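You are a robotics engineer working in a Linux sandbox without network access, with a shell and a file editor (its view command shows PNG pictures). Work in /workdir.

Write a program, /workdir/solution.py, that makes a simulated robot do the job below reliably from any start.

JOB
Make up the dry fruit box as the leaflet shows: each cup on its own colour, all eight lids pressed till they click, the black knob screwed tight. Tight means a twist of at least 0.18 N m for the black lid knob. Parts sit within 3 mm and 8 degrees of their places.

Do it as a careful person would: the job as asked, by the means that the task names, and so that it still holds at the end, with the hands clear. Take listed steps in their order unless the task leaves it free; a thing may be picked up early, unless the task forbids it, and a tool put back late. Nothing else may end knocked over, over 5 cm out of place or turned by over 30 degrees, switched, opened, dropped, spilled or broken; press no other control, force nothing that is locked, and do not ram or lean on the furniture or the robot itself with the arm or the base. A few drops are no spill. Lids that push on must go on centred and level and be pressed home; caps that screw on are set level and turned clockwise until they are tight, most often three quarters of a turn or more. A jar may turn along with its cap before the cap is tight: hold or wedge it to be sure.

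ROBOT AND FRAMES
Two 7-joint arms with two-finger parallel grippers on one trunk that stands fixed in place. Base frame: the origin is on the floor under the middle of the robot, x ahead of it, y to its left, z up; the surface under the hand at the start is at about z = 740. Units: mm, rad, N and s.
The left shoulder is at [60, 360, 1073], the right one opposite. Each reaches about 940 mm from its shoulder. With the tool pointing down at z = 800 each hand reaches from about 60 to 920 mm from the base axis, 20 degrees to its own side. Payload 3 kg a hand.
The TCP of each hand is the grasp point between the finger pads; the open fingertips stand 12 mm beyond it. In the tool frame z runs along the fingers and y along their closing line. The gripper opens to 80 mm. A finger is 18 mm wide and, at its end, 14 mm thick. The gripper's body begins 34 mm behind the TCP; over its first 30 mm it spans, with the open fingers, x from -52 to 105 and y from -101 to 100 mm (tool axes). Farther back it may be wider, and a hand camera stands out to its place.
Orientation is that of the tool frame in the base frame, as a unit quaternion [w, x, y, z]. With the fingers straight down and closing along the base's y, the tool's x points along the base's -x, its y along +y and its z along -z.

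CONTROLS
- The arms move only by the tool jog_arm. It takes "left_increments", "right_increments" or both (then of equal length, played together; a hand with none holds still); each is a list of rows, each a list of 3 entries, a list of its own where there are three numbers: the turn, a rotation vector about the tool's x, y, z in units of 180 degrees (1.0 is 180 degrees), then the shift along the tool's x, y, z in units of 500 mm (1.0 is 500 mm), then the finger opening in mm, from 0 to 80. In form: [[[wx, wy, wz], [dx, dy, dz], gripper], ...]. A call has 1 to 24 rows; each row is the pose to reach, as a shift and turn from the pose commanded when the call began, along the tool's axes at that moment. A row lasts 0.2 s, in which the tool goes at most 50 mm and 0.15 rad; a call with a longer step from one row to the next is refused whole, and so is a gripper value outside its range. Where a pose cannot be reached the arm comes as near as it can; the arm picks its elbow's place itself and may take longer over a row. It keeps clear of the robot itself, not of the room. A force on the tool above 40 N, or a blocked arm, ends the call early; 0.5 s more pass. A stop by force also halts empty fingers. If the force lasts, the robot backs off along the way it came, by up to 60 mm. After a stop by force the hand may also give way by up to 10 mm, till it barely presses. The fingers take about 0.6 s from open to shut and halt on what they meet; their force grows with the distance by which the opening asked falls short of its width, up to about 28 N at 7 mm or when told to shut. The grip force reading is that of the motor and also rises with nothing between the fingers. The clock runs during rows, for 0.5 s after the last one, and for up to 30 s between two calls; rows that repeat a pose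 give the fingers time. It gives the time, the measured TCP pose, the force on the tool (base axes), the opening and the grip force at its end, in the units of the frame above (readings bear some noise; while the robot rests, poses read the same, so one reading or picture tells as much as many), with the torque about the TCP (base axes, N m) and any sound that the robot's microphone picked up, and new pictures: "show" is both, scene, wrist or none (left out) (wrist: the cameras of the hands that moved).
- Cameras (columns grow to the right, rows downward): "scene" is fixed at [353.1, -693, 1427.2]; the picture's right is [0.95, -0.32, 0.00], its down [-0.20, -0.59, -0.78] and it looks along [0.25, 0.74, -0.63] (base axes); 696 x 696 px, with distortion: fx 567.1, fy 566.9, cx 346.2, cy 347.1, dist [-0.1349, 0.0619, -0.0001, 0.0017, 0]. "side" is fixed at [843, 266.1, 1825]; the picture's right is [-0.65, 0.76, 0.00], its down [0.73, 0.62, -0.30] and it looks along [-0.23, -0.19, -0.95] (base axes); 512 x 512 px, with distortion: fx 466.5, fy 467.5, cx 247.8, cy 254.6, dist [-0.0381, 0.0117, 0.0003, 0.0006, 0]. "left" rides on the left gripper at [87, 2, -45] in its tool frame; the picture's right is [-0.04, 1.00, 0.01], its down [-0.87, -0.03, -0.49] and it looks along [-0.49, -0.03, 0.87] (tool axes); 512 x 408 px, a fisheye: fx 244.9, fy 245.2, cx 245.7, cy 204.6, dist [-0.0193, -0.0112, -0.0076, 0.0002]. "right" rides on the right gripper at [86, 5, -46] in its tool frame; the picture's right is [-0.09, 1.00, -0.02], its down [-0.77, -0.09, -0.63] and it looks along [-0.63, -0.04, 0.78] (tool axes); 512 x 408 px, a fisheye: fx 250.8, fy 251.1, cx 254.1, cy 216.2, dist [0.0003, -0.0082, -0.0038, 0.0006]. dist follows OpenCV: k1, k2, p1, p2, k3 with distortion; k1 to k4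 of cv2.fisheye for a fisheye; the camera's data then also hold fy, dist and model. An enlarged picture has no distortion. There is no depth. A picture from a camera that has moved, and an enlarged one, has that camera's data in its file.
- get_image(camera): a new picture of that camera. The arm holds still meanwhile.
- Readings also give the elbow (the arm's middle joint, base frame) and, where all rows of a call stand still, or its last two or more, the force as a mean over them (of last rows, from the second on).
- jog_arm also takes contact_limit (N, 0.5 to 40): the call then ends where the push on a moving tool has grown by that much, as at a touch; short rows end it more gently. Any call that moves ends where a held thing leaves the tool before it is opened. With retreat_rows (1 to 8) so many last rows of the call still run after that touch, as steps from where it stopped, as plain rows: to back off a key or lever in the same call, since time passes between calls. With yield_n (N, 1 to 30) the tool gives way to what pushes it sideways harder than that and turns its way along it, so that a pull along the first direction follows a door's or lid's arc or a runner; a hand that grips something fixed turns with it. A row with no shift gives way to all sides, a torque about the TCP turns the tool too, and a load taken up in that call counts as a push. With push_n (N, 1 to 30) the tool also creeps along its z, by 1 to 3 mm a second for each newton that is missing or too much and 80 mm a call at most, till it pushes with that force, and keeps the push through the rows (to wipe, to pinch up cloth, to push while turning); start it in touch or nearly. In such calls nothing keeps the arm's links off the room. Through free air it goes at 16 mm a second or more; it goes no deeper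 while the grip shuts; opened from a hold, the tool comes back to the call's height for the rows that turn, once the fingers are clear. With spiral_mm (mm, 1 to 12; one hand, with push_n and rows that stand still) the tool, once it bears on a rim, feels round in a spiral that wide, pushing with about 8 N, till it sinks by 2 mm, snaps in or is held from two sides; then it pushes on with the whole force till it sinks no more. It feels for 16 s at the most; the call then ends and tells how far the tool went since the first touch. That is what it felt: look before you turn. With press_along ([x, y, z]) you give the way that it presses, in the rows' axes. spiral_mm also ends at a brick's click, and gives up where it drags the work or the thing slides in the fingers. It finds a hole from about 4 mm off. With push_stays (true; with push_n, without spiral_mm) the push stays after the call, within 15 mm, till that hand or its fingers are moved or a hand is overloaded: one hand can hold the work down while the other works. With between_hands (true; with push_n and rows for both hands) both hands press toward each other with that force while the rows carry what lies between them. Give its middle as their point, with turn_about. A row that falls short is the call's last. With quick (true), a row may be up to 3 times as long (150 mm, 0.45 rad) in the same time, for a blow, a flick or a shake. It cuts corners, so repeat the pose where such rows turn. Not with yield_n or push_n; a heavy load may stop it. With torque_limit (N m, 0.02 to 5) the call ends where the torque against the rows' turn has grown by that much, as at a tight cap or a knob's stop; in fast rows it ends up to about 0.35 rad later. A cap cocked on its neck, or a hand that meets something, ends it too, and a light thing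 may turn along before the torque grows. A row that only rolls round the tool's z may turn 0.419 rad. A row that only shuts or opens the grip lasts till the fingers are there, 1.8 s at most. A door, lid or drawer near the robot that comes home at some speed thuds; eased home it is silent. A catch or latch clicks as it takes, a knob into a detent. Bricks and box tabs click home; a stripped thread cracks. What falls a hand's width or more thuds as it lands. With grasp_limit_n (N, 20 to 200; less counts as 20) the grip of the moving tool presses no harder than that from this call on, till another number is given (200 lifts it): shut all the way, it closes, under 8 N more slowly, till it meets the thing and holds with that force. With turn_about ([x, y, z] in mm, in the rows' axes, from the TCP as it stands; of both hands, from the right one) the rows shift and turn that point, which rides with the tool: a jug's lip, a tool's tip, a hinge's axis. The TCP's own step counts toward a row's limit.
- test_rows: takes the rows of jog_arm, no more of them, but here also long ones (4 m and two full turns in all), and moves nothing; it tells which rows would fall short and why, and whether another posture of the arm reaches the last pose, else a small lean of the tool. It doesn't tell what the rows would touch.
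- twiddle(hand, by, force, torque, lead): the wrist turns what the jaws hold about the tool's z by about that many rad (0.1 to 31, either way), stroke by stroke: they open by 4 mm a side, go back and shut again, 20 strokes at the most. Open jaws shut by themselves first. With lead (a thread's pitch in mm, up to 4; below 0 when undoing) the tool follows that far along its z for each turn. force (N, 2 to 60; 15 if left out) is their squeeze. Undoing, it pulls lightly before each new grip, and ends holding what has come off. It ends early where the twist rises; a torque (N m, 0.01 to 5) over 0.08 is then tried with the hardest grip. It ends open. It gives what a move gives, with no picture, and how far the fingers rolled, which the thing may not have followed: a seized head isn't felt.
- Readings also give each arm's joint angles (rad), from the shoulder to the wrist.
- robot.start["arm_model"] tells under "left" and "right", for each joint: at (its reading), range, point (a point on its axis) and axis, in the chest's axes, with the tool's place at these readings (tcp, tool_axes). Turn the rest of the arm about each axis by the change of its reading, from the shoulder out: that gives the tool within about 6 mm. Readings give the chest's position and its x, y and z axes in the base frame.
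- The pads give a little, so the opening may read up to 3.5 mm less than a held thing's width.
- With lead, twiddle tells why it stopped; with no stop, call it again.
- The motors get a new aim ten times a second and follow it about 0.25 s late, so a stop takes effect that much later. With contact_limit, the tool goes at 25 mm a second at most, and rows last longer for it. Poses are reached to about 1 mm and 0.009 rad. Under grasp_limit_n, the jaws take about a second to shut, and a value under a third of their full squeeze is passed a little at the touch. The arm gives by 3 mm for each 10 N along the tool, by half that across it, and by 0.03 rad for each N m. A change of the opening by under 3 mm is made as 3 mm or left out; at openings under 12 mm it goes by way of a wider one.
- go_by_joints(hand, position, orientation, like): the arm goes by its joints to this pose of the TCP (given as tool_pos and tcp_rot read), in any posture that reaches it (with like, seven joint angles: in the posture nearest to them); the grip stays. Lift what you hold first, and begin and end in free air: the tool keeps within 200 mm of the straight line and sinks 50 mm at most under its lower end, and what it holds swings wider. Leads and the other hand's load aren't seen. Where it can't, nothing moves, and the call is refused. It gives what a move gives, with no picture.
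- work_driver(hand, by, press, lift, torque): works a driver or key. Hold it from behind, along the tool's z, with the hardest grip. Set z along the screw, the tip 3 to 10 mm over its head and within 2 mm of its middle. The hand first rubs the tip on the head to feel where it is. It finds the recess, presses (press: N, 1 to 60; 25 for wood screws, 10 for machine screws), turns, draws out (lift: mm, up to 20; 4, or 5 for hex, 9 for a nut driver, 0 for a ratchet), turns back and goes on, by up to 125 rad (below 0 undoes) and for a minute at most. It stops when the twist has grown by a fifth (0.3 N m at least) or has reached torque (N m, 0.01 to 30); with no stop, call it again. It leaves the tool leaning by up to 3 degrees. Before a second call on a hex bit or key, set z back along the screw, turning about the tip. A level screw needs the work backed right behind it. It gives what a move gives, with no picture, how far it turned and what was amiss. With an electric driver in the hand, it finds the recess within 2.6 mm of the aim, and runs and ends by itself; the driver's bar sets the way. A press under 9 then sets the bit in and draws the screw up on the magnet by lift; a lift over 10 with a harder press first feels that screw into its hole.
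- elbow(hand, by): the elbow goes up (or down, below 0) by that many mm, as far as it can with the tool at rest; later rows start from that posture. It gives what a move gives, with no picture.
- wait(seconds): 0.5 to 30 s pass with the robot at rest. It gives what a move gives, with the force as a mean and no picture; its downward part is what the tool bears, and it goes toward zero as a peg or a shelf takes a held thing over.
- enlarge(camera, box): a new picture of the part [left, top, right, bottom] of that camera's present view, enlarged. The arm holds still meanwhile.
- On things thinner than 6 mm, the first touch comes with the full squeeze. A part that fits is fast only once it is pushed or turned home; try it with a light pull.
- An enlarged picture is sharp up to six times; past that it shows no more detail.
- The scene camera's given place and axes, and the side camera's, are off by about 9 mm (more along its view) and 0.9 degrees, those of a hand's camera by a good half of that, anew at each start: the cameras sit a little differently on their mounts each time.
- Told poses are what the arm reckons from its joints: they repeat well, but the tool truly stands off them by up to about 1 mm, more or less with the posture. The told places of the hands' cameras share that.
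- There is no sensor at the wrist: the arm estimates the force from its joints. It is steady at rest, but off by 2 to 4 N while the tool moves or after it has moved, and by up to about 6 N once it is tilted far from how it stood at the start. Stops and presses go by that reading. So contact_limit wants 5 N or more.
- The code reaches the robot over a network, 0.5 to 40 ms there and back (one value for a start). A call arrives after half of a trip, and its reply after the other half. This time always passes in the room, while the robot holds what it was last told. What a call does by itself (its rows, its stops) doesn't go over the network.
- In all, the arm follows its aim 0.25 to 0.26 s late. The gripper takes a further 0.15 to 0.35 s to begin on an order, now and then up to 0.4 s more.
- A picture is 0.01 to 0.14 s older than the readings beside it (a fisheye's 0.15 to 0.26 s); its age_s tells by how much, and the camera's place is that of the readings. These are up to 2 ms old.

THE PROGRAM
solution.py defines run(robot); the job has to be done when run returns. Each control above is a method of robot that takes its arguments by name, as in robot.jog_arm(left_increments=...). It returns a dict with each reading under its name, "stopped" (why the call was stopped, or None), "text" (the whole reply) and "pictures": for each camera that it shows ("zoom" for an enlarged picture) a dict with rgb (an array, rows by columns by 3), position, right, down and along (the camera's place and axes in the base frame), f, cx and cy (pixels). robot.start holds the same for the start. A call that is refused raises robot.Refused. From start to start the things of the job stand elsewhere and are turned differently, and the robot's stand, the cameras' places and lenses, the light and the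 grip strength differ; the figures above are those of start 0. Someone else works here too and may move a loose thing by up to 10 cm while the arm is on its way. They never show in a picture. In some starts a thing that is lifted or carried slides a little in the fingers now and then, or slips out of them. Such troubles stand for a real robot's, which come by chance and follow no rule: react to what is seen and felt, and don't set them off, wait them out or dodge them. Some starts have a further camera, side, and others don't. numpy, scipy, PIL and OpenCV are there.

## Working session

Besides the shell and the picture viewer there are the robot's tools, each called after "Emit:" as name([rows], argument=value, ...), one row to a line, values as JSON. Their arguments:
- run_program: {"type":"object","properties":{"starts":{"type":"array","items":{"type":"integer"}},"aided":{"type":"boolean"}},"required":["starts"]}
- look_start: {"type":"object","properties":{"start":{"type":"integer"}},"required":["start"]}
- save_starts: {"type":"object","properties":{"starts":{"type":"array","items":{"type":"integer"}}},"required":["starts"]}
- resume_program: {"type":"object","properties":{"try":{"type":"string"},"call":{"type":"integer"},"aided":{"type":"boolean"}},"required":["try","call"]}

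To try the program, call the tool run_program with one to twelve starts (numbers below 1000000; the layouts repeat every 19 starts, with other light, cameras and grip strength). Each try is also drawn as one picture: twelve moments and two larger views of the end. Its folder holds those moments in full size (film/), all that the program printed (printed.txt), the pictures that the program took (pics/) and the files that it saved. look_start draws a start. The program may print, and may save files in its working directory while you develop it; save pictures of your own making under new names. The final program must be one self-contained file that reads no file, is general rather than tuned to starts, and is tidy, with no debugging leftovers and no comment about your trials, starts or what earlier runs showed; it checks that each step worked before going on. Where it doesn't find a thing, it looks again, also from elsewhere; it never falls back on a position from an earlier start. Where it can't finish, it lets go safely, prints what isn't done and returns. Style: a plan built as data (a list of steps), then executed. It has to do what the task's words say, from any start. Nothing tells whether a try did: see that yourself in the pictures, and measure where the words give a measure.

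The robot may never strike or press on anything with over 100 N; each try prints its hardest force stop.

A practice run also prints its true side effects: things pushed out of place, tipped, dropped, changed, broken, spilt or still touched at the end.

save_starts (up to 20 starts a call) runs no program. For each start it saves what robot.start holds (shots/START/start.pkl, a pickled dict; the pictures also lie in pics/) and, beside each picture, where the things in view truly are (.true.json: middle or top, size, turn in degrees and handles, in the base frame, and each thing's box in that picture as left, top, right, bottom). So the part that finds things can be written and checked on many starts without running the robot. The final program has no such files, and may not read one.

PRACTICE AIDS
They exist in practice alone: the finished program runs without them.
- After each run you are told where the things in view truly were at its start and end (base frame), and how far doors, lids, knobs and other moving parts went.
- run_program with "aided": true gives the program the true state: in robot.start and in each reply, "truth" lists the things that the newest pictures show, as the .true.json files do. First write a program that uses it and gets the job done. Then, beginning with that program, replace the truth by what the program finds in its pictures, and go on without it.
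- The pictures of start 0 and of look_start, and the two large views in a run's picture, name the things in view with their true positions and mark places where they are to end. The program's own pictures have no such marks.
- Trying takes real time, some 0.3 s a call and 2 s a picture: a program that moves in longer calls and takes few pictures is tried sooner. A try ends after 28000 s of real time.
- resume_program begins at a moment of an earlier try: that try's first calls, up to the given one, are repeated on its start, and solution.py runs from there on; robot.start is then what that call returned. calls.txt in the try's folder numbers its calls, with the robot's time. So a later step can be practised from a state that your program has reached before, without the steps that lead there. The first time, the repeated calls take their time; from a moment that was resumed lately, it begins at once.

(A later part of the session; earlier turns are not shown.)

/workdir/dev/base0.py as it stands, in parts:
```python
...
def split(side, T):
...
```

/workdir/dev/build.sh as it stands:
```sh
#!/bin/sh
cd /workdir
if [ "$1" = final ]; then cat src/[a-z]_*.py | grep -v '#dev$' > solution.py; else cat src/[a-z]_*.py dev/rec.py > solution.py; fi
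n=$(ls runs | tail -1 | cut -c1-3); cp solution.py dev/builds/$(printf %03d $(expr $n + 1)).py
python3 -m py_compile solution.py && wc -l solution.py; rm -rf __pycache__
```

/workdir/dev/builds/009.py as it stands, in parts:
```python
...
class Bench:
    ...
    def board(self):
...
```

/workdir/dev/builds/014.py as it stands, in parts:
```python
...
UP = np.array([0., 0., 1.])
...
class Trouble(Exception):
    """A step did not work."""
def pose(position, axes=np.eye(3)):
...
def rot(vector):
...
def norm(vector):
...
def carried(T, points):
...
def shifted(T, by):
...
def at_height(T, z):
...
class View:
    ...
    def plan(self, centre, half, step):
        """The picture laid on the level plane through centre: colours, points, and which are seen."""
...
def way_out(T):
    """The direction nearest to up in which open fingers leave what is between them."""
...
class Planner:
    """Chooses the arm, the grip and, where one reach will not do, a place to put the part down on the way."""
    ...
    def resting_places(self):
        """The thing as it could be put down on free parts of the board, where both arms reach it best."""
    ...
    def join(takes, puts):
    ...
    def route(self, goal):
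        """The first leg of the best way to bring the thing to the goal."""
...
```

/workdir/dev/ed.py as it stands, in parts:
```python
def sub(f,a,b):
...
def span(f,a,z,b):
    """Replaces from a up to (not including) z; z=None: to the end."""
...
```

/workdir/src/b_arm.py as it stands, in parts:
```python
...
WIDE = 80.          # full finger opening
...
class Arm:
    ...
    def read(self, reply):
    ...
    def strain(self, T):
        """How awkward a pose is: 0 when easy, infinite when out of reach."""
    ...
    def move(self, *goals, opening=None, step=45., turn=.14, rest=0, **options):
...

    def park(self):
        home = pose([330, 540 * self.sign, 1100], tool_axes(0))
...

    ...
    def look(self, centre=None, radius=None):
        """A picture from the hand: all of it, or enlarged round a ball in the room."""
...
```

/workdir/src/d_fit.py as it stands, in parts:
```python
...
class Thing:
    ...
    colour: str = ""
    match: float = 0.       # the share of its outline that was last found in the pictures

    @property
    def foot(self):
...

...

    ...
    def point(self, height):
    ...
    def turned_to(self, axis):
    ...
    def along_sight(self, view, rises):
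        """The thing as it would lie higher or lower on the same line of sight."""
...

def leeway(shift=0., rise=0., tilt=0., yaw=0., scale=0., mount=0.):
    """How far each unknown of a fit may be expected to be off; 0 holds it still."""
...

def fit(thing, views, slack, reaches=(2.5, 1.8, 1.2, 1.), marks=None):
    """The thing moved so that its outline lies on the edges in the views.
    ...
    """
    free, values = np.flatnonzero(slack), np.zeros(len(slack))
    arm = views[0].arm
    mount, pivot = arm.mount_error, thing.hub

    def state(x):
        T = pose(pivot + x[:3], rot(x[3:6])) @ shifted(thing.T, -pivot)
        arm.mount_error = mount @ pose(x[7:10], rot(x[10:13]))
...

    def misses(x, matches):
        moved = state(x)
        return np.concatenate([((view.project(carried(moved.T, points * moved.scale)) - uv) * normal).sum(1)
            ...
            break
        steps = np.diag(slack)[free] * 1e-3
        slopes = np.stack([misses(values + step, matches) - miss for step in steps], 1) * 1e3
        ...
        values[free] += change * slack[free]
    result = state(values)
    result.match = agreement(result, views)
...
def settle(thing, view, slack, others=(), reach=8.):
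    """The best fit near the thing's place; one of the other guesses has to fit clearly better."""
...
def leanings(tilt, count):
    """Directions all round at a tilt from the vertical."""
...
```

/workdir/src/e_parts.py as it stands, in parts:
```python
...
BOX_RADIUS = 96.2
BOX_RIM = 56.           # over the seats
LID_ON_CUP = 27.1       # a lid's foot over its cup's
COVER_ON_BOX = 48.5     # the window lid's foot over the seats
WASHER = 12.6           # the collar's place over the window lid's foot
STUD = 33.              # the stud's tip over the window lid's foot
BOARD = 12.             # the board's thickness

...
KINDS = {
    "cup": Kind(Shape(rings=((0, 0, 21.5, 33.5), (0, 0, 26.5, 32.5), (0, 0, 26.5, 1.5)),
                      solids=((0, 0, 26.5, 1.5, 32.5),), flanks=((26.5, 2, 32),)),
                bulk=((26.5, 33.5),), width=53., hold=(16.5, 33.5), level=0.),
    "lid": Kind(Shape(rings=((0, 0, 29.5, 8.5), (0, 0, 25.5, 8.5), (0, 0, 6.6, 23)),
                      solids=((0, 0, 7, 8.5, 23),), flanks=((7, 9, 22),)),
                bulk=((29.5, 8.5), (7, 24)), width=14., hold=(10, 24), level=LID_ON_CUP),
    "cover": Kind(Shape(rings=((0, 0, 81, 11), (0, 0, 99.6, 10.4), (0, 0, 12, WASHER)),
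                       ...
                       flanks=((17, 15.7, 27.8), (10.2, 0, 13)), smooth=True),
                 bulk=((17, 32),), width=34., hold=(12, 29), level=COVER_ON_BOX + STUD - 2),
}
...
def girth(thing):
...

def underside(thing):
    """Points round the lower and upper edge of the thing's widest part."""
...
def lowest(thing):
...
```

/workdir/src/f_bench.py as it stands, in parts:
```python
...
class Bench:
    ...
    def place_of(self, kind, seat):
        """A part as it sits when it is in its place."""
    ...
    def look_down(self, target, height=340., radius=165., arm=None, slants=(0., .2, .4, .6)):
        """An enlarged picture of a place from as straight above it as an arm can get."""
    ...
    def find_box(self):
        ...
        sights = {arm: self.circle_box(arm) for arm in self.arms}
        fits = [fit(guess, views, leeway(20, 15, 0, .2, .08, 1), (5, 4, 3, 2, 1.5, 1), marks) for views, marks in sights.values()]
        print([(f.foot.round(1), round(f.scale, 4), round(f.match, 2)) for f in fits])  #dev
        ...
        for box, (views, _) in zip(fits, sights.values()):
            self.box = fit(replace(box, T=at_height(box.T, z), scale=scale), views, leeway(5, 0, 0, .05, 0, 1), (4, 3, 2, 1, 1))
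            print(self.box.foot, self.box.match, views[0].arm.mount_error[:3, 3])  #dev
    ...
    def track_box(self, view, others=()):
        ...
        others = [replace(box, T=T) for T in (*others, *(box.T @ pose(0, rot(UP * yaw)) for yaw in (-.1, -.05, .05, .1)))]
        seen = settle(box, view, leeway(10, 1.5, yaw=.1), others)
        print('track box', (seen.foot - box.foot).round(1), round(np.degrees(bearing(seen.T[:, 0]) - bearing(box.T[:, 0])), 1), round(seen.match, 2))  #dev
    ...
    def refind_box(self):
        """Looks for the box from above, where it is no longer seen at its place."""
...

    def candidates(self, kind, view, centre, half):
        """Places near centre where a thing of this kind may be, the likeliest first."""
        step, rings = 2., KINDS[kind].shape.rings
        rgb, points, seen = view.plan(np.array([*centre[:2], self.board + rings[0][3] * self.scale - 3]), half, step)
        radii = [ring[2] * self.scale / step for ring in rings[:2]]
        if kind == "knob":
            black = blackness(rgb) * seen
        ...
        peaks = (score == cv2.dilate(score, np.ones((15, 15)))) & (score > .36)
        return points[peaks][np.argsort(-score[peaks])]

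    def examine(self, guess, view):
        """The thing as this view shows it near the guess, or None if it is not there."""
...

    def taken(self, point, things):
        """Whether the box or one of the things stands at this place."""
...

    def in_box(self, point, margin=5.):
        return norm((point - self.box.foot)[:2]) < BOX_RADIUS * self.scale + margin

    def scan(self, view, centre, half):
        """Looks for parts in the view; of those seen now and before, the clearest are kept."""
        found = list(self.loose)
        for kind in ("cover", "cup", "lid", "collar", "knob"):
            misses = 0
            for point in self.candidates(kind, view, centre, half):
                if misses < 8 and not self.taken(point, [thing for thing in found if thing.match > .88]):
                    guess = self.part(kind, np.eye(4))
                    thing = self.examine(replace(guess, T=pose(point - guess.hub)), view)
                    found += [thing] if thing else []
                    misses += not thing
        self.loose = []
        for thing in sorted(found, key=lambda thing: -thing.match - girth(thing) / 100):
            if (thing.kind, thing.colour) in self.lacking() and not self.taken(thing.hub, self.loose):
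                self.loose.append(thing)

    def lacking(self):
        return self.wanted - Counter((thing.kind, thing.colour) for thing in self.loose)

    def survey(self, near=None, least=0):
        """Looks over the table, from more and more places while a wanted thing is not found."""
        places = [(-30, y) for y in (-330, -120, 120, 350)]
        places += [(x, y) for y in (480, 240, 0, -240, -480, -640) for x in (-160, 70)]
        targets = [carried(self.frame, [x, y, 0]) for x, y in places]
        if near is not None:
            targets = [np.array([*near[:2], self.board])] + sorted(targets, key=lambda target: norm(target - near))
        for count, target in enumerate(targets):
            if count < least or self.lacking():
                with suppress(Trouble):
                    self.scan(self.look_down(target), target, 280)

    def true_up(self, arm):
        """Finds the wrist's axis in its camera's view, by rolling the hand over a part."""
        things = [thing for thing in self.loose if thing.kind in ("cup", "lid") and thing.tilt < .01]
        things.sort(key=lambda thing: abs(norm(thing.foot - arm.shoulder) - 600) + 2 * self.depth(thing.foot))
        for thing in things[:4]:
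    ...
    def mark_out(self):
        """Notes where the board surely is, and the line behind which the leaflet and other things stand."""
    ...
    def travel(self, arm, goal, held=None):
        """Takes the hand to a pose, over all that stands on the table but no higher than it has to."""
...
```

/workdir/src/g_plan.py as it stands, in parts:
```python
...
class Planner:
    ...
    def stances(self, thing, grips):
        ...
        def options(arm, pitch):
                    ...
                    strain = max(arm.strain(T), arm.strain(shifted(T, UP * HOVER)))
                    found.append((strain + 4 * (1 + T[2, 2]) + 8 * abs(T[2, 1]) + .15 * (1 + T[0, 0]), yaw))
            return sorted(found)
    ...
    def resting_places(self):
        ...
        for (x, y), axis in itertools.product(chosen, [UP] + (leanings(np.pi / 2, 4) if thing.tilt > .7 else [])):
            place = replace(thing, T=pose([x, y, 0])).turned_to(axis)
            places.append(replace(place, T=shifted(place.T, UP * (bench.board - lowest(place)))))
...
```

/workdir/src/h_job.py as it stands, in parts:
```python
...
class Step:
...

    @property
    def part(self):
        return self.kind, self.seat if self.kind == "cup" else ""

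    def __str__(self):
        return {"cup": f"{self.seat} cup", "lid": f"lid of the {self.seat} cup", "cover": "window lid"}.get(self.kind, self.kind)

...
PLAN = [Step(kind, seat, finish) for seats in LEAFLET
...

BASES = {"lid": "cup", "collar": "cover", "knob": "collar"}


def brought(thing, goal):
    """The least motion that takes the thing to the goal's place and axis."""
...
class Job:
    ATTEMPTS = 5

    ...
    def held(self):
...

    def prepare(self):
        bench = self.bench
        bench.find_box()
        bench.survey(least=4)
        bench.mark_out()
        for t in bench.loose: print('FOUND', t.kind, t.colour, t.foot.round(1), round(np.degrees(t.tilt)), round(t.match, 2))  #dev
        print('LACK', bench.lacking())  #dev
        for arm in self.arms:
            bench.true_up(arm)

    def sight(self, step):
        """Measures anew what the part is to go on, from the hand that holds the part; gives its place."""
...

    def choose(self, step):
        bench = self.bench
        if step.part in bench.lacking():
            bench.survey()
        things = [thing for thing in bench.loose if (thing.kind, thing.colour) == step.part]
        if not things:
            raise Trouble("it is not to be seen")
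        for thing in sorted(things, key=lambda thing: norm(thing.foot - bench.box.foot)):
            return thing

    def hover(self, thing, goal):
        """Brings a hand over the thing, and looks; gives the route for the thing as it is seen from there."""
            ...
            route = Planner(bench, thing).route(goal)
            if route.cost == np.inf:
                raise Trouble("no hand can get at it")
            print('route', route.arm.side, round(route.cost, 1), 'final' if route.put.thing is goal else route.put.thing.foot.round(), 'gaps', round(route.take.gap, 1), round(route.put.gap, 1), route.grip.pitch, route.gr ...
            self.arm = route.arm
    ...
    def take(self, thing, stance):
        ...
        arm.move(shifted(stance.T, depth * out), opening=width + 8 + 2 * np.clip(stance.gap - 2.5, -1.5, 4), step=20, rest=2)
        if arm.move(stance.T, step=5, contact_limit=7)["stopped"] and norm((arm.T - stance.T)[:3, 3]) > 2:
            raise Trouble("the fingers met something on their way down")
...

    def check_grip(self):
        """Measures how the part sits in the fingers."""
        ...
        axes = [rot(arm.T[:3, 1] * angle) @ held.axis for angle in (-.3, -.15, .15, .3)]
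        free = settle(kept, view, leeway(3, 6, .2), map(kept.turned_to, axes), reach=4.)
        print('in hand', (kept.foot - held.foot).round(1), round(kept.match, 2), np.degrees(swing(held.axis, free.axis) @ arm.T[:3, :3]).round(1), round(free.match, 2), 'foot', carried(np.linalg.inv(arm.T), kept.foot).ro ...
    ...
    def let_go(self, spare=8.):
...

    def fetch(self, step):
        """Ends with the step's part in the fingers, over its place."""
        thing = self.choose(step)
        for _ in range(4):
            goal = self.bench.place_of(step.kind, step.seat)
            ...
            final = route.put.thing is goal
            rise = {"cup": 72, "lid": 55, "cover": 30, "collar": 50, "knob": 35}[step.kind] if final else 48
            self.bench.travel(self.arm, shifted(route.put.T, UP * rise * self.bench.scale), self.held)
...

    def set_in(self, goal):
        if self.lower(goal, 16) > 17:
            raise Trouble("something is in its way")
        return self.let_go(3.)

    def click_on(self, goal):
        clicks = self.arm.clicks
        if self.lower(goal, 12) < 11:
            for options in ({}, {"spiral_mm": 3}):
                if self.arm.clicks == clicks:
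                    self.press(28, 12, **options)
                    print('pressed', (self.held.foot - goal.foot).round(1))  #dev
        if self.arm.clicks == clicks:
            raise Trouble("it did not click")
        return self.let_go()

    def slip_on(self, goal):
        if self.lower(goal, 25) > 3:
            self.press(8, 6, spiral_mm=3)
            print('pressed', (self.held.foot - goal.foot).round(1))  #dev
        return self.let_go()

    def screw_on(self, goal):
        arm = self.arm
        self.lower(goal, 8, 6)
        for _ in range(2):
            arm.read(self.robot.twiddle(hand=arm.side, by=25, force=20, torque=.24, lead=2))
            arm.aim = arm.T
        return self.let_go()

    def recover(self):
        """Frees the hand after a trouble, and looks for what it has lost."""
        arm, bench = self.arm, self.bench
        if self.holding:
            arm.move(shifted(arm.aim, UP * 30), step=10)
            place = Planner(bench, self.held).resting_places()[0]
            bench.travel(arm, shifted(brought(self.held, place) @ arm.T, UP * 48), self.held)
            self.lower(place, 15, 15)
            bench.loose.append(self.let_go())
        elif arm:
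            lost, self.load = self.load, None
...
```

```bash
cd /workdir; python3 dev/tab.py 010; python3 - <<'EOF'
import pickle,glob,json,numpy as np
s=pickle.load(open('shots/0/start.pkl','rb')); print(s['arm_model']['left']['range'][6], s['arm_model']['right']['range'][6])
print(sorted(int(d.split('/')[-1]) for d in glob.glob('shots/*')))
EOF
```

```text
== 010_start20

red      |l0.1 g37.9 h-0.7/0.93 b0.96 16. 8.5 1. P[-0.2 -0.3 1.1] 0.87
L-red    |l0.1 g10.2 h0.1/0.93 b0.95 s[-0.8 -0.6 1.3] 0.86 12.7 0.9 p-1.8 P[0.2 -0.1 -0.2] 0.99
blue     |l1.7 g6.9 h-0.5/0.85 b0.92 15.9 -0.2 P[-1.2 0.1 0.3] 0.85
yellow   |l2.2 g3.4 h-0.3/0.82 b0.93 16. 7.6 7.6 P[1.7 -0.3 0.6] 0.83
L-blue   |l0.0 g10.2 h0.1/0.89 b0.98 s[-1.3 0.6 0.7] 0.85 12. 0.7 p-1.2 P[1. 0.2 0.1] 0.95
L-yellow |l0.0 g5.5 h-0.5/0.88 b0.88 s[-0.9 0.3 1.1] 0.75 11.4 0.6 p-2.5 P[1.3 0.4 0.1] 0.97
purple   |l2.8 g2.4 h-0.5/0.89 b0.95 16.3 1.9 1.8 P[0. -2.2 1.7] 0.68
orange   |r2.1 g3.4 h-1./0.93 b0.91 15.9 1.2 P[-0.8 -0.8 1.9] 0.77
L-purple |l0.0 g5.5 h-0.3/0.88 b0.91 s[-1.1 -0.1 1.5] 0.55 11.3 0.9 p-1.8 P[1.1 -0.3 0.] 0.79
L-orange |l0.0 g4.8 h-0.2/0.93 b0.92 s[-0.8 0.2 1.4] 0.45 11.6 2.4 2.1 p-0.9 P[-0.5 0.2 1.] 0.74
white    |l4.3 g2.4 h-1.6/0.89 b0.9 16. 0.4 P[0.4 0.7 1.] 0.71
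green    |l6.0 g-1.8 h-0.4/0.85 b0.92 15.8 8. 1.9 P[0.3 -2.7 -0.5] 0.54
L-white  |l0.0 g5.5 h-3.5/0.94 b0.91 s[-0. -1. 1.1] 0.74 12.5 0.8 p-5.2 P[-0.1 -0.4 -0.4] 0.86
L-green  |l0.0 g5.5 h-0.2/0.85 b0.94 s[-1. 0.6 1.8] 0.5 12.3 2.6 2.7 p0.5 P[-0.2 -0.3 1.3] 0.77
window l |l0.0 g32.8 h0.2/0.96 b0.7 12.4 2.3 2.2 p-0.4 P[0.4 -0.2 0.3] 0.93
collar   |l0.0 g8.8 |l0.0 g8.8 h0.8/0.79 b0.98 s[0.1 0.2 -1.4] 0.74 24.7 0.9 P[-0.3 -0.6 -0.1] 0.9
knob     |r0.1 g28.3 !hing on their way down |r0.1 g28.3 h0.8/0.92 b0.98 s[0.1 -0.2 -1.] 0.95 7.5 1. 1. P[-1.7 -0.3 -4.4] 0.81
== 010_start3

red      |r0.6 g40.8 h-0.9/0.92 b0.96 16.2 8.2 0.9 P[0.3 0. 1.4] 0.88
L-red    |r0.2 g11.2 h-0./0.88 b0.92 s[-0.4 0.3 1.2] 0.86 11.6 1. p-2.3 P[0.2 -0.2 0.1] 0.97
blue     |l1.4 g5.7 ! come up with the hand |l1.3 g5.7 h-6.1/0.97 b0.95 16.2 7.8 0.4 P[0. -0.6 0.8] 0.83
yellow   |l1.7 g3.5 h-0.6/0.77 b0.89 16. 8. -0.1 P[0.7 0.4 0.2] 0.77
L-blue   |l0.1 g11.2 h-0./0.82 b0.97 s[-0.3 -0.3 1.3] 0.84 11.9 0.5 p-2.7 P[-0. 0.2 -0.4] 0.96
L-yellow |l0.2 g7.0 h-0.2/0.89 b0.93 s[-0.2 0.4 1.5] 0.86 12. 0.6 p-2.7 P[0. 0.7 -0.3] 0.94
purple   |r2.4 g1.6 h-0.6/0.95 b0.92 16.2 8.8 8.5 P[-0.3 0.1 1.1] 0.71
orange   |l1.6 g3.5 h-0.8/0.94 b0.9 16.4 9. 1.2 P[-0.4 0.1 1.4] 0.66
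L-purple |r0.0 g7.0 h-1./0.82 b0.88 s[-0.6 -0.3 1.] 0.6 11.5 0.8 p-3.2 P[-0.2 0.7 -0.1] 0.88
L-orange |l0.0 g7.3 h-0.6/0.85 b0.91 s[-0.6 -0.1 1.7] 0.56 12.1 1. p-3.3 P[0. 0.9 0.] 0.79
white    |r2.4 g1.6 h-2.2/0.83 b0.85 15.6 0.1 P[2.4 -0.7 1.7] 0.79
green    |l4.8 g-0.9 h-2.1/0.87 b0.9 16. 9.6 1.6 P[0.7 -1.6 -0.2] 0.59
L-white  |r0.1 g5.5 h-1.4/0.87 b0.89 s[-0.5 0. 1.4] 0.78 11.6 0.5 p-2.4 P[0.1 0.3 0.3] 0.92
L-green  |r0.1 g4.2 h-1.2/0.86 b0.89 s[0.3 -0.4 0.] 0.65 12.1 2.1 1.9 p-1.8 P[-0.4 0. 1.1] 0.92
window l |l0.0 g36.2 h0.7/0.94 b0.73 11.5 2. 1.8 p-2.1 P[0.6 0. -0.2] 0.91
collar   |r0.5 g9.7 h0.9/0.81 b0.98 s[0.1 0.2 -1.3] 0.84 25.1 0.5 P[0.2 0.6 0.1] 0.84
knob     |r12.8R g94.9 h0.5/0.86 6.4 -0.7 |l8.8R g39.4 h-0.3/0.88 6.1 4.7 4.4 |r0.1 g31.2 h1./1.0 b0.96 s[0.3 0.6 -1.] 0.91 7.8 -0.8 -0.8 P[-0.9 0.5 -4.9] 0.93
== 010_start4

red      |r0.1 g37.7 h-0.6/0.92 b0.95 16.5 0.9 P[-0. -0. 1.2] 0.88
L-red    |l0.0 g10.1 h0.1/0.9 b0.91 s[-0.2 -0. 1.2] 0.85 11.7 0.9 p-2.4 P[-0.4 -0.4 -0.3] 0.97
blue     |l0.2 g6.0 !no longer where it was |l0.2 g6.0 h-1.1/0.94 b0.95 15.7 6.9 0.1 P[-0.4 0.2 0.8] 0.89
yellow   |l2.2 g3.4 h-0.6/0.81 b0.91 16.1 -0.1 P[-0.4 0.9 0.4] 0.76
L-blue   |l0.1 g10.1 h-0.5/0.94 b0.97 s[-0.5 0.2 1.1] 0.85 12.2 0.8 p-2.8 P[-0.3 -0.3 -0.3] 0.93
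L-yellow |r0.1 g5.4 h-0.6/0.91 b0.95 s[-0.8 0.5 1.] 0.78 11.7 0.3 p-1. P[0.8 0.8 0.1] 0.93
purple   |r2.8 g2.3 h-0.8/0.92 b0.95 15.6 7.6 1.1 P[0.2 -0.2 1.2] 0.69
orange   |r2.1 g3.4 h-1.1/0.91 b0.92 15.5 7.8 1.3 P[0.6 0.1 1.7] 0.7
L-purple |r0.0 g5.4 h-0.2/0.84 b0.91 s[-0.6 -0.2 1.1] 0.51 11.8 2. 1.8 p-0.2 P[-0.1 -0.2 0.8] 0.81
L-orange |l0.0 g8.1 !no longer where it was |l0.0 g8.1 h0.1/0.89 b0.9 s[-0.1 0.2 0.9] 0.54 12.6 1.9 1.7 p-1.5 P[0.4 0.7 0.6] 0.75
white    |l3.0 g2.3 h-2.6/0.78 b0.85 16.5 -0.9 P[0.4 1. 1.1] 0.71
green    |l6.1 g-1.8 h-0.6/0.86 b0.92 15.8 1.9 1.9 P[0.6 -2.6 -0.6] 0.57
L-white  |r0.1 g6.6 h-0.3/0.91 b0.88 s[0.2 -0.3 0.5] 0.77 12.1 0.8 p-2.4 P[-0.1 -0.1 0.] 0.88
L-green  |l0.0 g5.4 h0.1/0.83 b0.88 s[-0.4 0.5 1.4] 0.51 11.8 2. 1.8 p-1.2 P[-0.1 0.1 0.9] 0.77
window l |l0.0 g32.6 |l0.0 g32.6 h0.6/0.95 b0.72 11.5 1.9 1.8 p-2.5 P[0.8 -0.3 0.1] 0.91
collar   |l0.0 g8.7 h0.4/0.88 b0.97 s[0.1 0.1 -1.1] 0.83 24.9 0.7 P[-0.3 -0. -0.] 0.91
knob     |l0.0 g28.1 |l0.0 g28.1 h0.9/0.95 b0.99 s[-0.2 -0.1 -1.] 0.91 8.9 0.6 0.6 P[-4.6 0.5 -4.8] 0.95
[-3.64774, 2.07694] [-3.64774, 2.07694]
[0, 1, 2, 3, 4, 5, 6, 7, 8, 9, 10, 11, 12, 13, 14, 15, 16, 17, 18, 19, 20, 21, 22, 25, 38, 41, 44, 1003, 1006, 50000, 50001, 50002, 50003, 777777, 777778]
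```

```bash
cd /workdir/dev; python3 - <<'EOF'
from ed import *
# fit: ways as rows
span('d_fit.py','def leeway(','def fit(','''def leeway(shift=0., rise=0., tilt=0., turn=0 * UP, scale=0., mount=0.):
    """The ways in which a fit may change a thing, a row for each, as long as it may be expected to be off."""
    ways = np.diag([shift, shift, rise, tilt, tilt, 0., scale, *[mount * 5] * 3, *[mount * .01] * 3])
    ways[5, 3:6] = turn
    return ways[ways.any(1)]


''')
sub('d_fit.py','''    free, values = np.flatnonzero(slack), np.zeros(len(slack))
    arm = views[0].arm
''','''    values, units = np.zeros(len(slack)), np.eye(len(slack))
    arm = views[0].arm
''')
sub('d_fit.py','''    def state(x):
        T =''','''    def state(amounts):
        x = amounts @ slack
        T =''')
sub('d_fit.py','''    def misses(x, matches):
        moved = state(x)''','''    def misses(amounts, matches):
        moved = state(amounts)''')
span('d_fit.py','        steps = np.diag(slack)','    result = state(values)','''        slopes = np.stack([misses(values + step, matches) - miss for step in units * 1e-3], 1) * 1e3
        change = 0 * values
        for _ in range(5):
            left = miss + slopes @ change
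            weighted = slopes.T * .3 / (1 + (left / max(.5, 2 * np.median(np.abs(left)))) ** 2)
            change = -np.linalg.solve(weighted @ slopes + units, weighted @ miss + values)
        values += change
''')
sub('f_bench.py','leeway(20, 15, 0, .2, .08, 1)','leeway(20, 15, 0, .2 * UP, .08, 1)')
sub('f_bench.py','leeway(5, 0, 0, .05, 0, 1)','leeway(5, turn=.05 * UP, mount=1)')
sub('f_bench.py','leeway(10, 1.5, yaw=.1)','leeway(10, 1.5, turn=.1 * UP)')
sub('h_job.py','leeway(3, 6, .2), map','leeway(3, 6, turn=.2 * arm.T[:3, 1]), map')
# blocked closing lines
sub('d_fit.py','''found in the pictures
''','''found in the pictures
    snags: tuple = ()       # closing lines along which the fingers failed to take it
''')
sub('g_plan.py','''                    found.append((strain + 4''','''                    strain += sum(6 * (T[:3, 1] @ line) ** 6 for line in thing.snags)
                    found.append((strain + 4''')
sub('g_plan.py','place = replace(thing, T=pose([x, y, 0])).turned_to','place = replace(thing, T=pose([x, y, 0]), snags=()).turned_to')
sub('e_parts.py','hold=(16.5, 33.5), level=0.)','hold=(16.5, 33.5), level=1.1)')
sub('e_parts.py','hold=(10, 24), level=LID_ON_CUP)','hold=(10, 24), level=28.2)')
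sub('e_parts.py',"LID_ON_CUP = 27.1       # a lid's foot over its cup's\n",'')
sub('e_parts.py','hold=(12, 29), level=COVER_ON_BOX + STUD - 2)','hold=(14.5, 29), level=COVER_ON_BOX + STUD - 1.7 - THREAD)')
sub('e_parts.py','BOARD = 12. ','THREAD = 5.             # how far the knob sinks as it is screwed on\nBOARD = 12. ')
# arm: rolling
sub('b_arm.py','''    def park(self):''','''    def turn(self, angle, **options):
        """Rolls the hand clockwise, as seen from above; gives the twist that it then reads."""
        self.move(self.aim @ pose(0, rot(UP * angle)), turn=.2, **options)
        return self.torque[2]

    def wind_back(self, angle):
        """Rolls the hand back till it has room to turn clockwise by the angle."""
        room = abs(self.roll - self.roll_range[self.sign < 0]) - .4
        for part in np.diff(np.arange(0, angle - room + .8, .8)):
            self.turn(-part)

    def twiddle(self, **options):
        reply = self.read(self.robot.twiddle(hand=self.side, **options))
        self.aim, self.opening = self.T, min(self.width, WIDE)
        return reply

    def park(self):''')
EOF
grep -n "LID_ON_CUP\|SEAT_DEPTH" ../src/*.py; python3 - <<'EOF'
import json,glob,numpy as np,itertools
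R={'cup':26.5,'small':29.5,'window':100,'collar':17,'black':17}
for s in range(19):
    T={}
    for f in glob.glob(f'/workdir/shots/{s}/pics/*.true.json'):
        j=json.load(open(f))
        for t in (j if isinstance(j,list) else j.get('things',[])):
            p=t.get('middle') or t.get('top'); T[(t['name'],tuple(p))]=t
    if s==0: print(list(T.values())[0]); print({k[0] for k in T})
    L=[(n,np.array(p),[r for k,r in R.items() if k in n][-1]) for n,p in T if any(k in n for k in R)]
    print(s,len(L),[(a[0][:11],b[0][:11],round(np.linalg.norm((a[1]-b[1])[:2])-a[2]-b[2])) for a,b in itertools.combinations(L,2) if np.linalg.norm((a[1]-b[1])[:2])-a[2]-b[2]<8])
EOF
```

```text
../src/e_parts.py:6:SEAT_DEPTH = 10.Traceback (most recent call last):
  File "<stdin>", line 8, in <module>
TypeError: 'NoneType' object is not iterable
```

```bash
cd /workdir/dev; sed -i '/^SEAT_DEPTH/d' ../src/e_parts.py; head -c 900 ../shots/0/pics/*scene.true.json; python3 - <<'EOF'
import json,glob,numpy as np,itertools
R={'cup':26.5,'small':29.5,'window':100,'collar':17,'black':17}
for s in range(19):
    T={}
    for f in glob.glob(f'/workdir/shots/{s}/pics/*.true.json'):
        j=json.load(open(f))
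        for t in (j if isinstance(j,list) else j.get('things',[])):
            p=[v for k,v in t.items() if k.startswith(('middle','top'))]
            if p: T[(t['name'],tuple(p[0]))]=t
    if s==0: print({k[0] for k in T})
    L=[(n,np.array(p),[r for k,r in R.items() if k in n][-1]) for n,p in T if any(k in n for k in R)]
    print(s,len(L),[(a[0][:11],b[0][:11],round(np.linalg.norm((a[1]-b[1])[:2])-a[2]-b[2])) for a,b in itertools.combinations(L,2) if np.linalg.norm((a[1]-b[1])[:2])-a[2]-b[2]<8])
EOF
```

```text
{"time_s": 0.0, "things": [{"name": "red cashew cup", "centre": [747.0, -101.0, 768.0], "size": [53.0, 53.0, 34.0], "yaw": -142.0, "tilt": 0, "foot_top_z": [752.0, 785.0], "box": [425, 375, 458, 409]}, {"name": "blue almond cup", "centre": [543.0, -135.0, 768.0], "size": [53.0, 53.0, 34.0], "yaw": 18.0, "tilt": 0, "foot_top_z": [752.0, 785.0], "box": [317, 414, 351, 453]}, {"name": "yellow raisin cup", "centre": [488.0, -215.0, 768.0], "size": [53.0, 53.0, 34.0], "yaw": -65.0, "tilt": 0, "foot_top_z": [752.0, 785.0], "box": [296, 461, 334, 503]}, {"name": "purple pistachio cup", "centre": [484.0, 114.0, 768.0], "size": [53.0, 53.0, 34.0], "yaw": -119.0, "tilt": 0, "foot_top_z": [752.0, 785.0], "box": [247, 332, 277, 363]}, {"name": "orange cardamom cup", "centre": [731.0, 239.0, 768.0], "size": [53.0, 53.0, 34.0], "yaw": 94.0, "tilt": 0, "foot_top_z": [752.0, 785.0], "box": [351, 278, 37set()
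0 0 []
1 0 []
2 0 []
3 0 []
4 0 []
5 0 []
6 0 []
7 0 []
8 0 []
9 0 []
10 0 []
11 0 []
12 0 []
13 0 []
14 0 []
15 0 []
16 0 []
17 0 []
18 0 []
```

```bash
cd /workdir/dev; python3 - <<'EOF'
import json,glob,numpy as np,itertools
R={'cup':26.5,'small':29.5,'window':100,'collar':17,'black lid':17}
for s in range(19):
    T={}
    for f in glob.glob(f'/workdir/shots/{s}/pics/*.true.json'):
        for t in json.load(open(f))['things']:
            if 'centre' in t: T[(t['name'],tuple(t['centre']))]=t
    if s==0: print({k[0] for k in T})
    L=[(n,np.array(p),[r for k,r in R.items() if k in n][-1],t.get('tilt')) for (n,p),t in T.items() if any(k in n for k in R)]
    print(s,len(L),[(a[0][:11],b[0][:11],round(np.linalg.norm((a[1]-b[1])[:2])-a[2]-b[2])) for a,b in itertools.combinations(L,2) if np.linalg.norm((a[1]-b[1])[:2])-a[2]-b[2]<8],[(a[0][:9],a[3]) for a in L if a[3]])
EOF
```

```text
{'large window lid', 'orange cardamom cup', 'blue almond cup', 'purple pistachio cup', 'white date cup', 'small clear cup lid', 'green melon seed cup', 'yellow raisin cup', 'red cashew cup', 'brass knob collar'}
0 16 [] [('white dat', 16), ('brass kno', 27), ('small cle', 12)]
1 16 [] []
2 16 [] [('small cle', 14), ('small cle', 20)]
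3 16 [] [('brass kno', 28)]
4 16 [('red cashew ', 'orange card', 4)] []
5 16 [] []
6 16 [] []
7 16 [] []
8 16 [] [('brass kno', 25)]
9 16 [] [('small cle', 13)]
10 16 [] []
11 16 [] []
12 16 [] []
13 16 [] [('small cle', 12)]
14 16 [] []
15 16 [] [('orange ca', 14), ('small cle', 15)]
16 16 [] [('small cle', 12)]
17 16 [] [('orange ca', 19), ('small cle', 19), ('small cle', 17)]
18 16 [('small clear', 'large windo', 8)] [('orange ca', 18), ('small cle', 13)]
```

```bash
cd /workdir/dev; python3 - <<'EOF'
from ed import *
sub('b_arm.py','''        for part in np.diff(np.arange(0, angle - room + .8, .8)):
            self.turn(-part)
''','''        if room < angle:
            self.turn(room - angle)
''')
# ---- bench: searching
span('f_bench.py','    def candidates(','        radii = [ring[2]','''    def candidates(self, kind, view, centre, half):
        """Guesses at things of this kind that stand on the level plane round centre, the likeliest first."""
        step, rings = 2., KINDS[kind].shape.rings
        hub = UP * rings[0][3] * self.scale
        rgb, points, seen = view.plan(centre + hub, half, step)
''')
sub('f_bench.py','''        return points[peaks][np.argsort(-score[peaks])]

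    def examine''','''        return [self.part(kind, pose(point - hub)) for point in points[peaks][np.argsort(-score[peaks])]]

    def examine''')
span('f_bench.py','    def taken(','    def lacking(','''    def in_box(self, point, margin=5.):
        return norm((point - self.box.foot)[:2]) < BOX_RADIUS * self.scale + margin

    def on_table(self, point):
        ahead, aside, _ = carried(np.linalg.inv(self.frame), point)
        return ahead < 300 and abs(aside) < 680 and not self.in_box(point)

    def scan(self, view, centre, half):
        """Looks for parts on the table; of those seen now and before, the clearest are kept."""
        found = list(self.loose)
        for kind in ("cover", "cup", "lid", "collar", "knob"):
            misses = 0
            for guess in self.candidates(kind, view, np.array([*centre[:2], self.board - 3]), half):
                if misses < 8 and self.on_table(guess.hub) and not overlaps(guess, [thing for thing in found if thing.match > .88]):
                    thing = self.examine(guess, view)
                    found += [thing] if thing else []
                    misses += not thing
        self.loose = []
        for thing in sorted(found, key=lambda thing: -thing.match - girth(thing) / 100):
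            if thing.part in self.lacking() and not overlaps(thing, self.loose):
                self.loose.append(thing)

    def search_box(self):
        """Looks for lost parts that have fallen into the box or onto it."""
        view = self.look_down(self.box.point(BOX_RIM), 230, 135)
        for part in self.lacking():
            known = [thing for thing in self.fitted if thing.kind == part[0]]

            def is_new(thing):
                return not any(norm(thing.along_sight(view, [other.hub[2] - thing.hub[2]])[0].hub - other.hub) < 8 for other in known)

            guesses = [guess for level in range(0, 80, 11) for guess in
                       list(filter(is_new, self.candidates(part[0], view, self.box.point(level), 140 + KINDS[part[0]].bulk[0][0])))[:4]]
            seen = [self.examine(guess, view) for guess in guesses]
            seen = [thing for thing in seen if thing and thing.part == part and is_new(thing)]
            self.loose += sorted(seen, key=lambda thing: -thing.match)[:1]

''')
sub('f_bench.py','Counter((thing.kind, thing.colour) for thing in self.loose)','Counter(thing.part for thing in self.loose)')
sub('f_bench.py','''                    self.scan(self.look_down(target), target, 280)
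''','''                    self.scan(self.look_down(target), target, 280)
                    if count == least and self.lacking():
                        self.search_box()
''')
sub('d_fit.py','''    @property
    def foot(self):''','''    @property
    def part(self):
        return self.kind, self.colour

    @property
    def foot(self):''')
sub('e_parts.py','''def underside(thing):''','''def overlaps(thing, others):
    return any(norm((thing.hub - other.hub)[:2]) < girth(other) + 5 for other in others)


def underside(thing):''')

# ---- job
span('h_job.py','    def prepare(self):','    def sight(','''    def prepare(self):
        bench = self.bench
        self.persist("finding the box", bench.find_box)
        bench.survey(least=4)
        bench.mark_out()
        for t in bench.loose: print('FOUND', t.kind, t.colour, t.foot.round(1), round(np.degrees(t.tilt)), round(t.match, 2))  #dev
        print('LACK', bench.lacking())  #dev
        for arm in self.arms:
            self.persist(f"truing up the {arm.side} camera", bench.true_up, arm)

''')
span('h_job.py','    def choose(','    def hover(','''    def choose(self, step):
        """Of the things that would do, the one nearest to the box that has given the least trouble."""
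        bench = self.bench
        if not any(thing.part == step.part for thing in bench.loose):
            bench.survey()
        things = [thing for thing in bench.loose if thing.part == step.part]
        if not things:
            raise Trouble("it is not to be seen")
        return min(things, key=lambda thing: (len(thing.snags), norm(thing.foot - bench.box.foot)))

''')
sub('h_job.py','''            if route.cost == np.inf:
''','''            if route.cost == np.inf:
                thing.snags += (UP,)
''')
span('h_job.py','        if arm.move(stance.T, step=5, contact_limit=7)','    def check_grip','''        snags, thing.snags = thing.snags, thing.snags + (stance.T[:3, 1],)
        if arm.move(stance.T, step=5, contact_limit=7)["stopped"] and norm((arm.T - stance.T)[:3, 3]) > 2:
            raise Trouble("the fingers met something on their way down")
        arm.move(arm.aim, opening=width - 9, rest=4)
        print('grip', round(arm.width - width, 1), (arm.T - stance.T)[:3, 3].round(1))  #dev
        if not -5 < arm.width - width < 2.5:
            raise Trouble("the fingers did not close on it")
        self.load = replace(thing, T=np.linalg.inv(arm.T) @ thing.T, snags=snags)
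        self.bench.loose.remove(thing)
        if arm.move(shifted(arm.aim, 24 * out), step=8)["stopped"] or not self.holding:
            raise Trouble("it did not come up with the hand")

''')
sub('h_job.py','''    def fetch(self, step):
        """Ends with the step's part in the fingers, over its place."""
        thing = self.choose(step)
''','''    def fetch(self, thing, step):
        """Ends with the thing in the fingers, over its place."""
''')
sub('h_job.py','"collar": 50, "knob": 35}','"collar": 50, "knob": 40}')
span('h_job.py','    def set_in(',None,'''    def set_in(self, goal):
        if self.lower(goal, 15) > 16:
            raise Trouble("something is in its way")
        self.let_go(3.)

    def click_on(self, goal):
        clicks = self.arm.clicks
        if self.lower(goal, 12) < 12:
            for options in ({}, {"spiral_mm": 3}):
                self.press(28, 12, **options)
                print('pressed', (self.held.foot - goal.foot).round(1))  #dev
                if self.arm.clicks > clicks and (options or self.held.foot[2] < goal.foot[2] + 2):
                    self.let_go()
                    return
        raise Trouble("it did not click")

    def slip_on(self, goal):
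        if self.lower(goal, 25) > 3:
            self.press(8, 6, spiral_mm=3)
            print('pressed', (self.held.foot - goal.foot).round(1))  #dev
        if self.held.foot[2] > goal.foot[2] + 10:
            raise Trouble("it does not go over the stud")
        self.let_go()

    def screw_on(self, goal):
        arm = self.arm
        arm.wind_back(2.8)
        if self.lower(goal, THREAD + 8, 0) > THREAD + 3.5:
            raise Trouble("it does not sit on the stud")
        arm.turn(2.8, push_n=4)
        for _ in range(6):
            if arm.twiddle(by=25, force=20, torque=.07, lead=THREAD / 4)["stopped"] and self.tighten():
                self.let_go()
                return
        arm.twiddle(by=-31, force=60, lead=-THREAD / 4)
        raise Trouble("it does not get tight")

    def tighten(self):
        """Turns the knob on in short steps, pushing so that the box stays; tells whether the twist was enough."""
        arm = self.arm
        arm.wind_back(2.)
        idle = np.mean([arm.turn(.08) for _ in range(8)])
        arm.move(arm.aim, opening=0, rest=6)
        twists = []
        while len(twists) < 4 or len(twists) < 14 and np.mean(twists[-4:]) < 1.5 * TIGHT:
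            twists.append(arm.turn(.08, push_n=8) - idle)
        twist = np.mean(twists[-max(4, len(twists) - 4):])
        print('twists', round(idle, 2), np.round(twists, 2))  #dev
        print(f"knob: twist {twist:.2f} N m")
        return twist > 1.1 * TIGHT

    # -- doing a step, and doing it again

    def attempt(self, step):
        bench = self.bench
        thing = self.choose(step)
        if step.loose_fit and bench.in_place(thing, step.seat):
            bench.loose.remove(thing)
        else:
            self.fetch(thing, step)
            getattr(self, step.finish)(self.sight(step))
            self.confirm(step)
        bench.done.append((step.kind, step.seat))
        bench.wanted -= Counter([step.part])

    def confirm(self, step):
        """Looks at the part that the hand has just left; one that gave no click or twist has to be seen in its place."""
        goal = self.bench.place_of(step.kind, step.seat)
        view = self.arm.look() if step.kind == "cover" else self.arm.look(goal.hub, girth(goal) + 20)
        seen = settle(goal, view, leeway(6, .5))
        free = settle(seen, view, leeway(6, 4, .2), [seen.turned_to(axis).moved(UP * 4) for axis in leanings(.17, 8)], 4.)
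        print('PLACED', step, (seen.foot - goal.foot).round(1), round(seen.match, 2), 'free', round(np.degrees(free.tilt)), round(free.foot[2] - goal.foot[2]), round(free.match, 2))  #dev
        if free.match > seen.match + .12:
            seen = free
        if step.loose_fit and (seen.match < .42 or not self.bench.in_place(seen, step.seat)):
            self.bench.survey(goal.hub)
            raise Trouble("it does not sit in its place")

    def put_down(self):
        """Leaves what the hand holds on a free part of the board."""
        arm, bench = self.arm, self.bench
        arm.move(shifted(arm.aim, UP * 30), step=10)
        for place, yaw in itertools.product(Planner(bench, self.held).resting_places(), (0, .8, -.8)):
            T = pose(place.foot, rot(UP * yaw)) @ pose(-self.held.foot) @ arm.T
            if self.holding and arm.strain(T) < 3:
                place = replace(place, T=T @ self.load.T)
                place = place.moved(UP * (bench.board - lowest(place)))
                bench.travel(arm, shifted(T, UP * 60), self.held)
                self.lower(place, 15, 15)
                bench.loose.append(self.let_go())
                return

    def recover(self):
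        """Frees the hand after a trouble, and looks for what has been lost."""
        arm, bench = self.arm, self.bench
        if self.holding:
            with suppress(Trouble):
                self.put_down()
        if self.holding:
            arm.move(at_height(arm.aim, bench.board), step=5, contact_limit=7)
        if arm:
            lost, self.load = self.load, None
            arm.move(arm.aim, opening=arm.width + 8 * (arm.squeeze > 8), rest=3)
            arm.move(shifted(arm.aim, way_out(arm.aim) * 40), step=15)
            where = arm.T[:3, 3]
            if self.box_lost:
                self.box_lost = False
                bench.refind_box()
            if lost:
                bench.survey(where)

    def persist(self, name, action, *arguments):
        for _ in range(self.ATTEMPTS):
            try:
                return action(*arguments)
            except (Trouble, self.robot.Refused) as trouble:
                print(f"{name}: {trouble}")
                print('TROUBLE', name, trouble)  #dev
                self.recover()
        raise Trouble(f"{name} failed {self.ATTEMPTS} times")


def run(robot):
    job, steps = Job(robot), list(PLAN)
    try:
        job.prepare()
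        while steps:
            print('STEP', steps[0])  #dev
            job.persist(steps[0], job.attempt, steps[0])
            steps.pop(0)
        print("The box is made up.")
    except (Trouble, robot.Refused) as trouble:
        print(f"Stopped: {trouble}. Not done: {', '.join(map(str, steps))}.")
    for arm in job.arms:
        arm.park()
''')
sub('h_job.py','''    def __str__(self):''','''    @property
    def loose_fit(self):
        return self.finish in ("set_in", "slip_on")

    def __str__(self):''')
sub('h_job.py','ATTEMPTS = 5','ATTEMPTS = 6')
sub('h_job.py','''

BASES = {"lid": "cup", "collar": "cover", "knob": "collar"}
''','''
BASES = {"lid": "cup", "collar": "cover", "knob": "collar"}     # what each part goes on
TIGHT = .18     # N m
''')
EOF
./build.sh
```

```text
1517 solution.py
```

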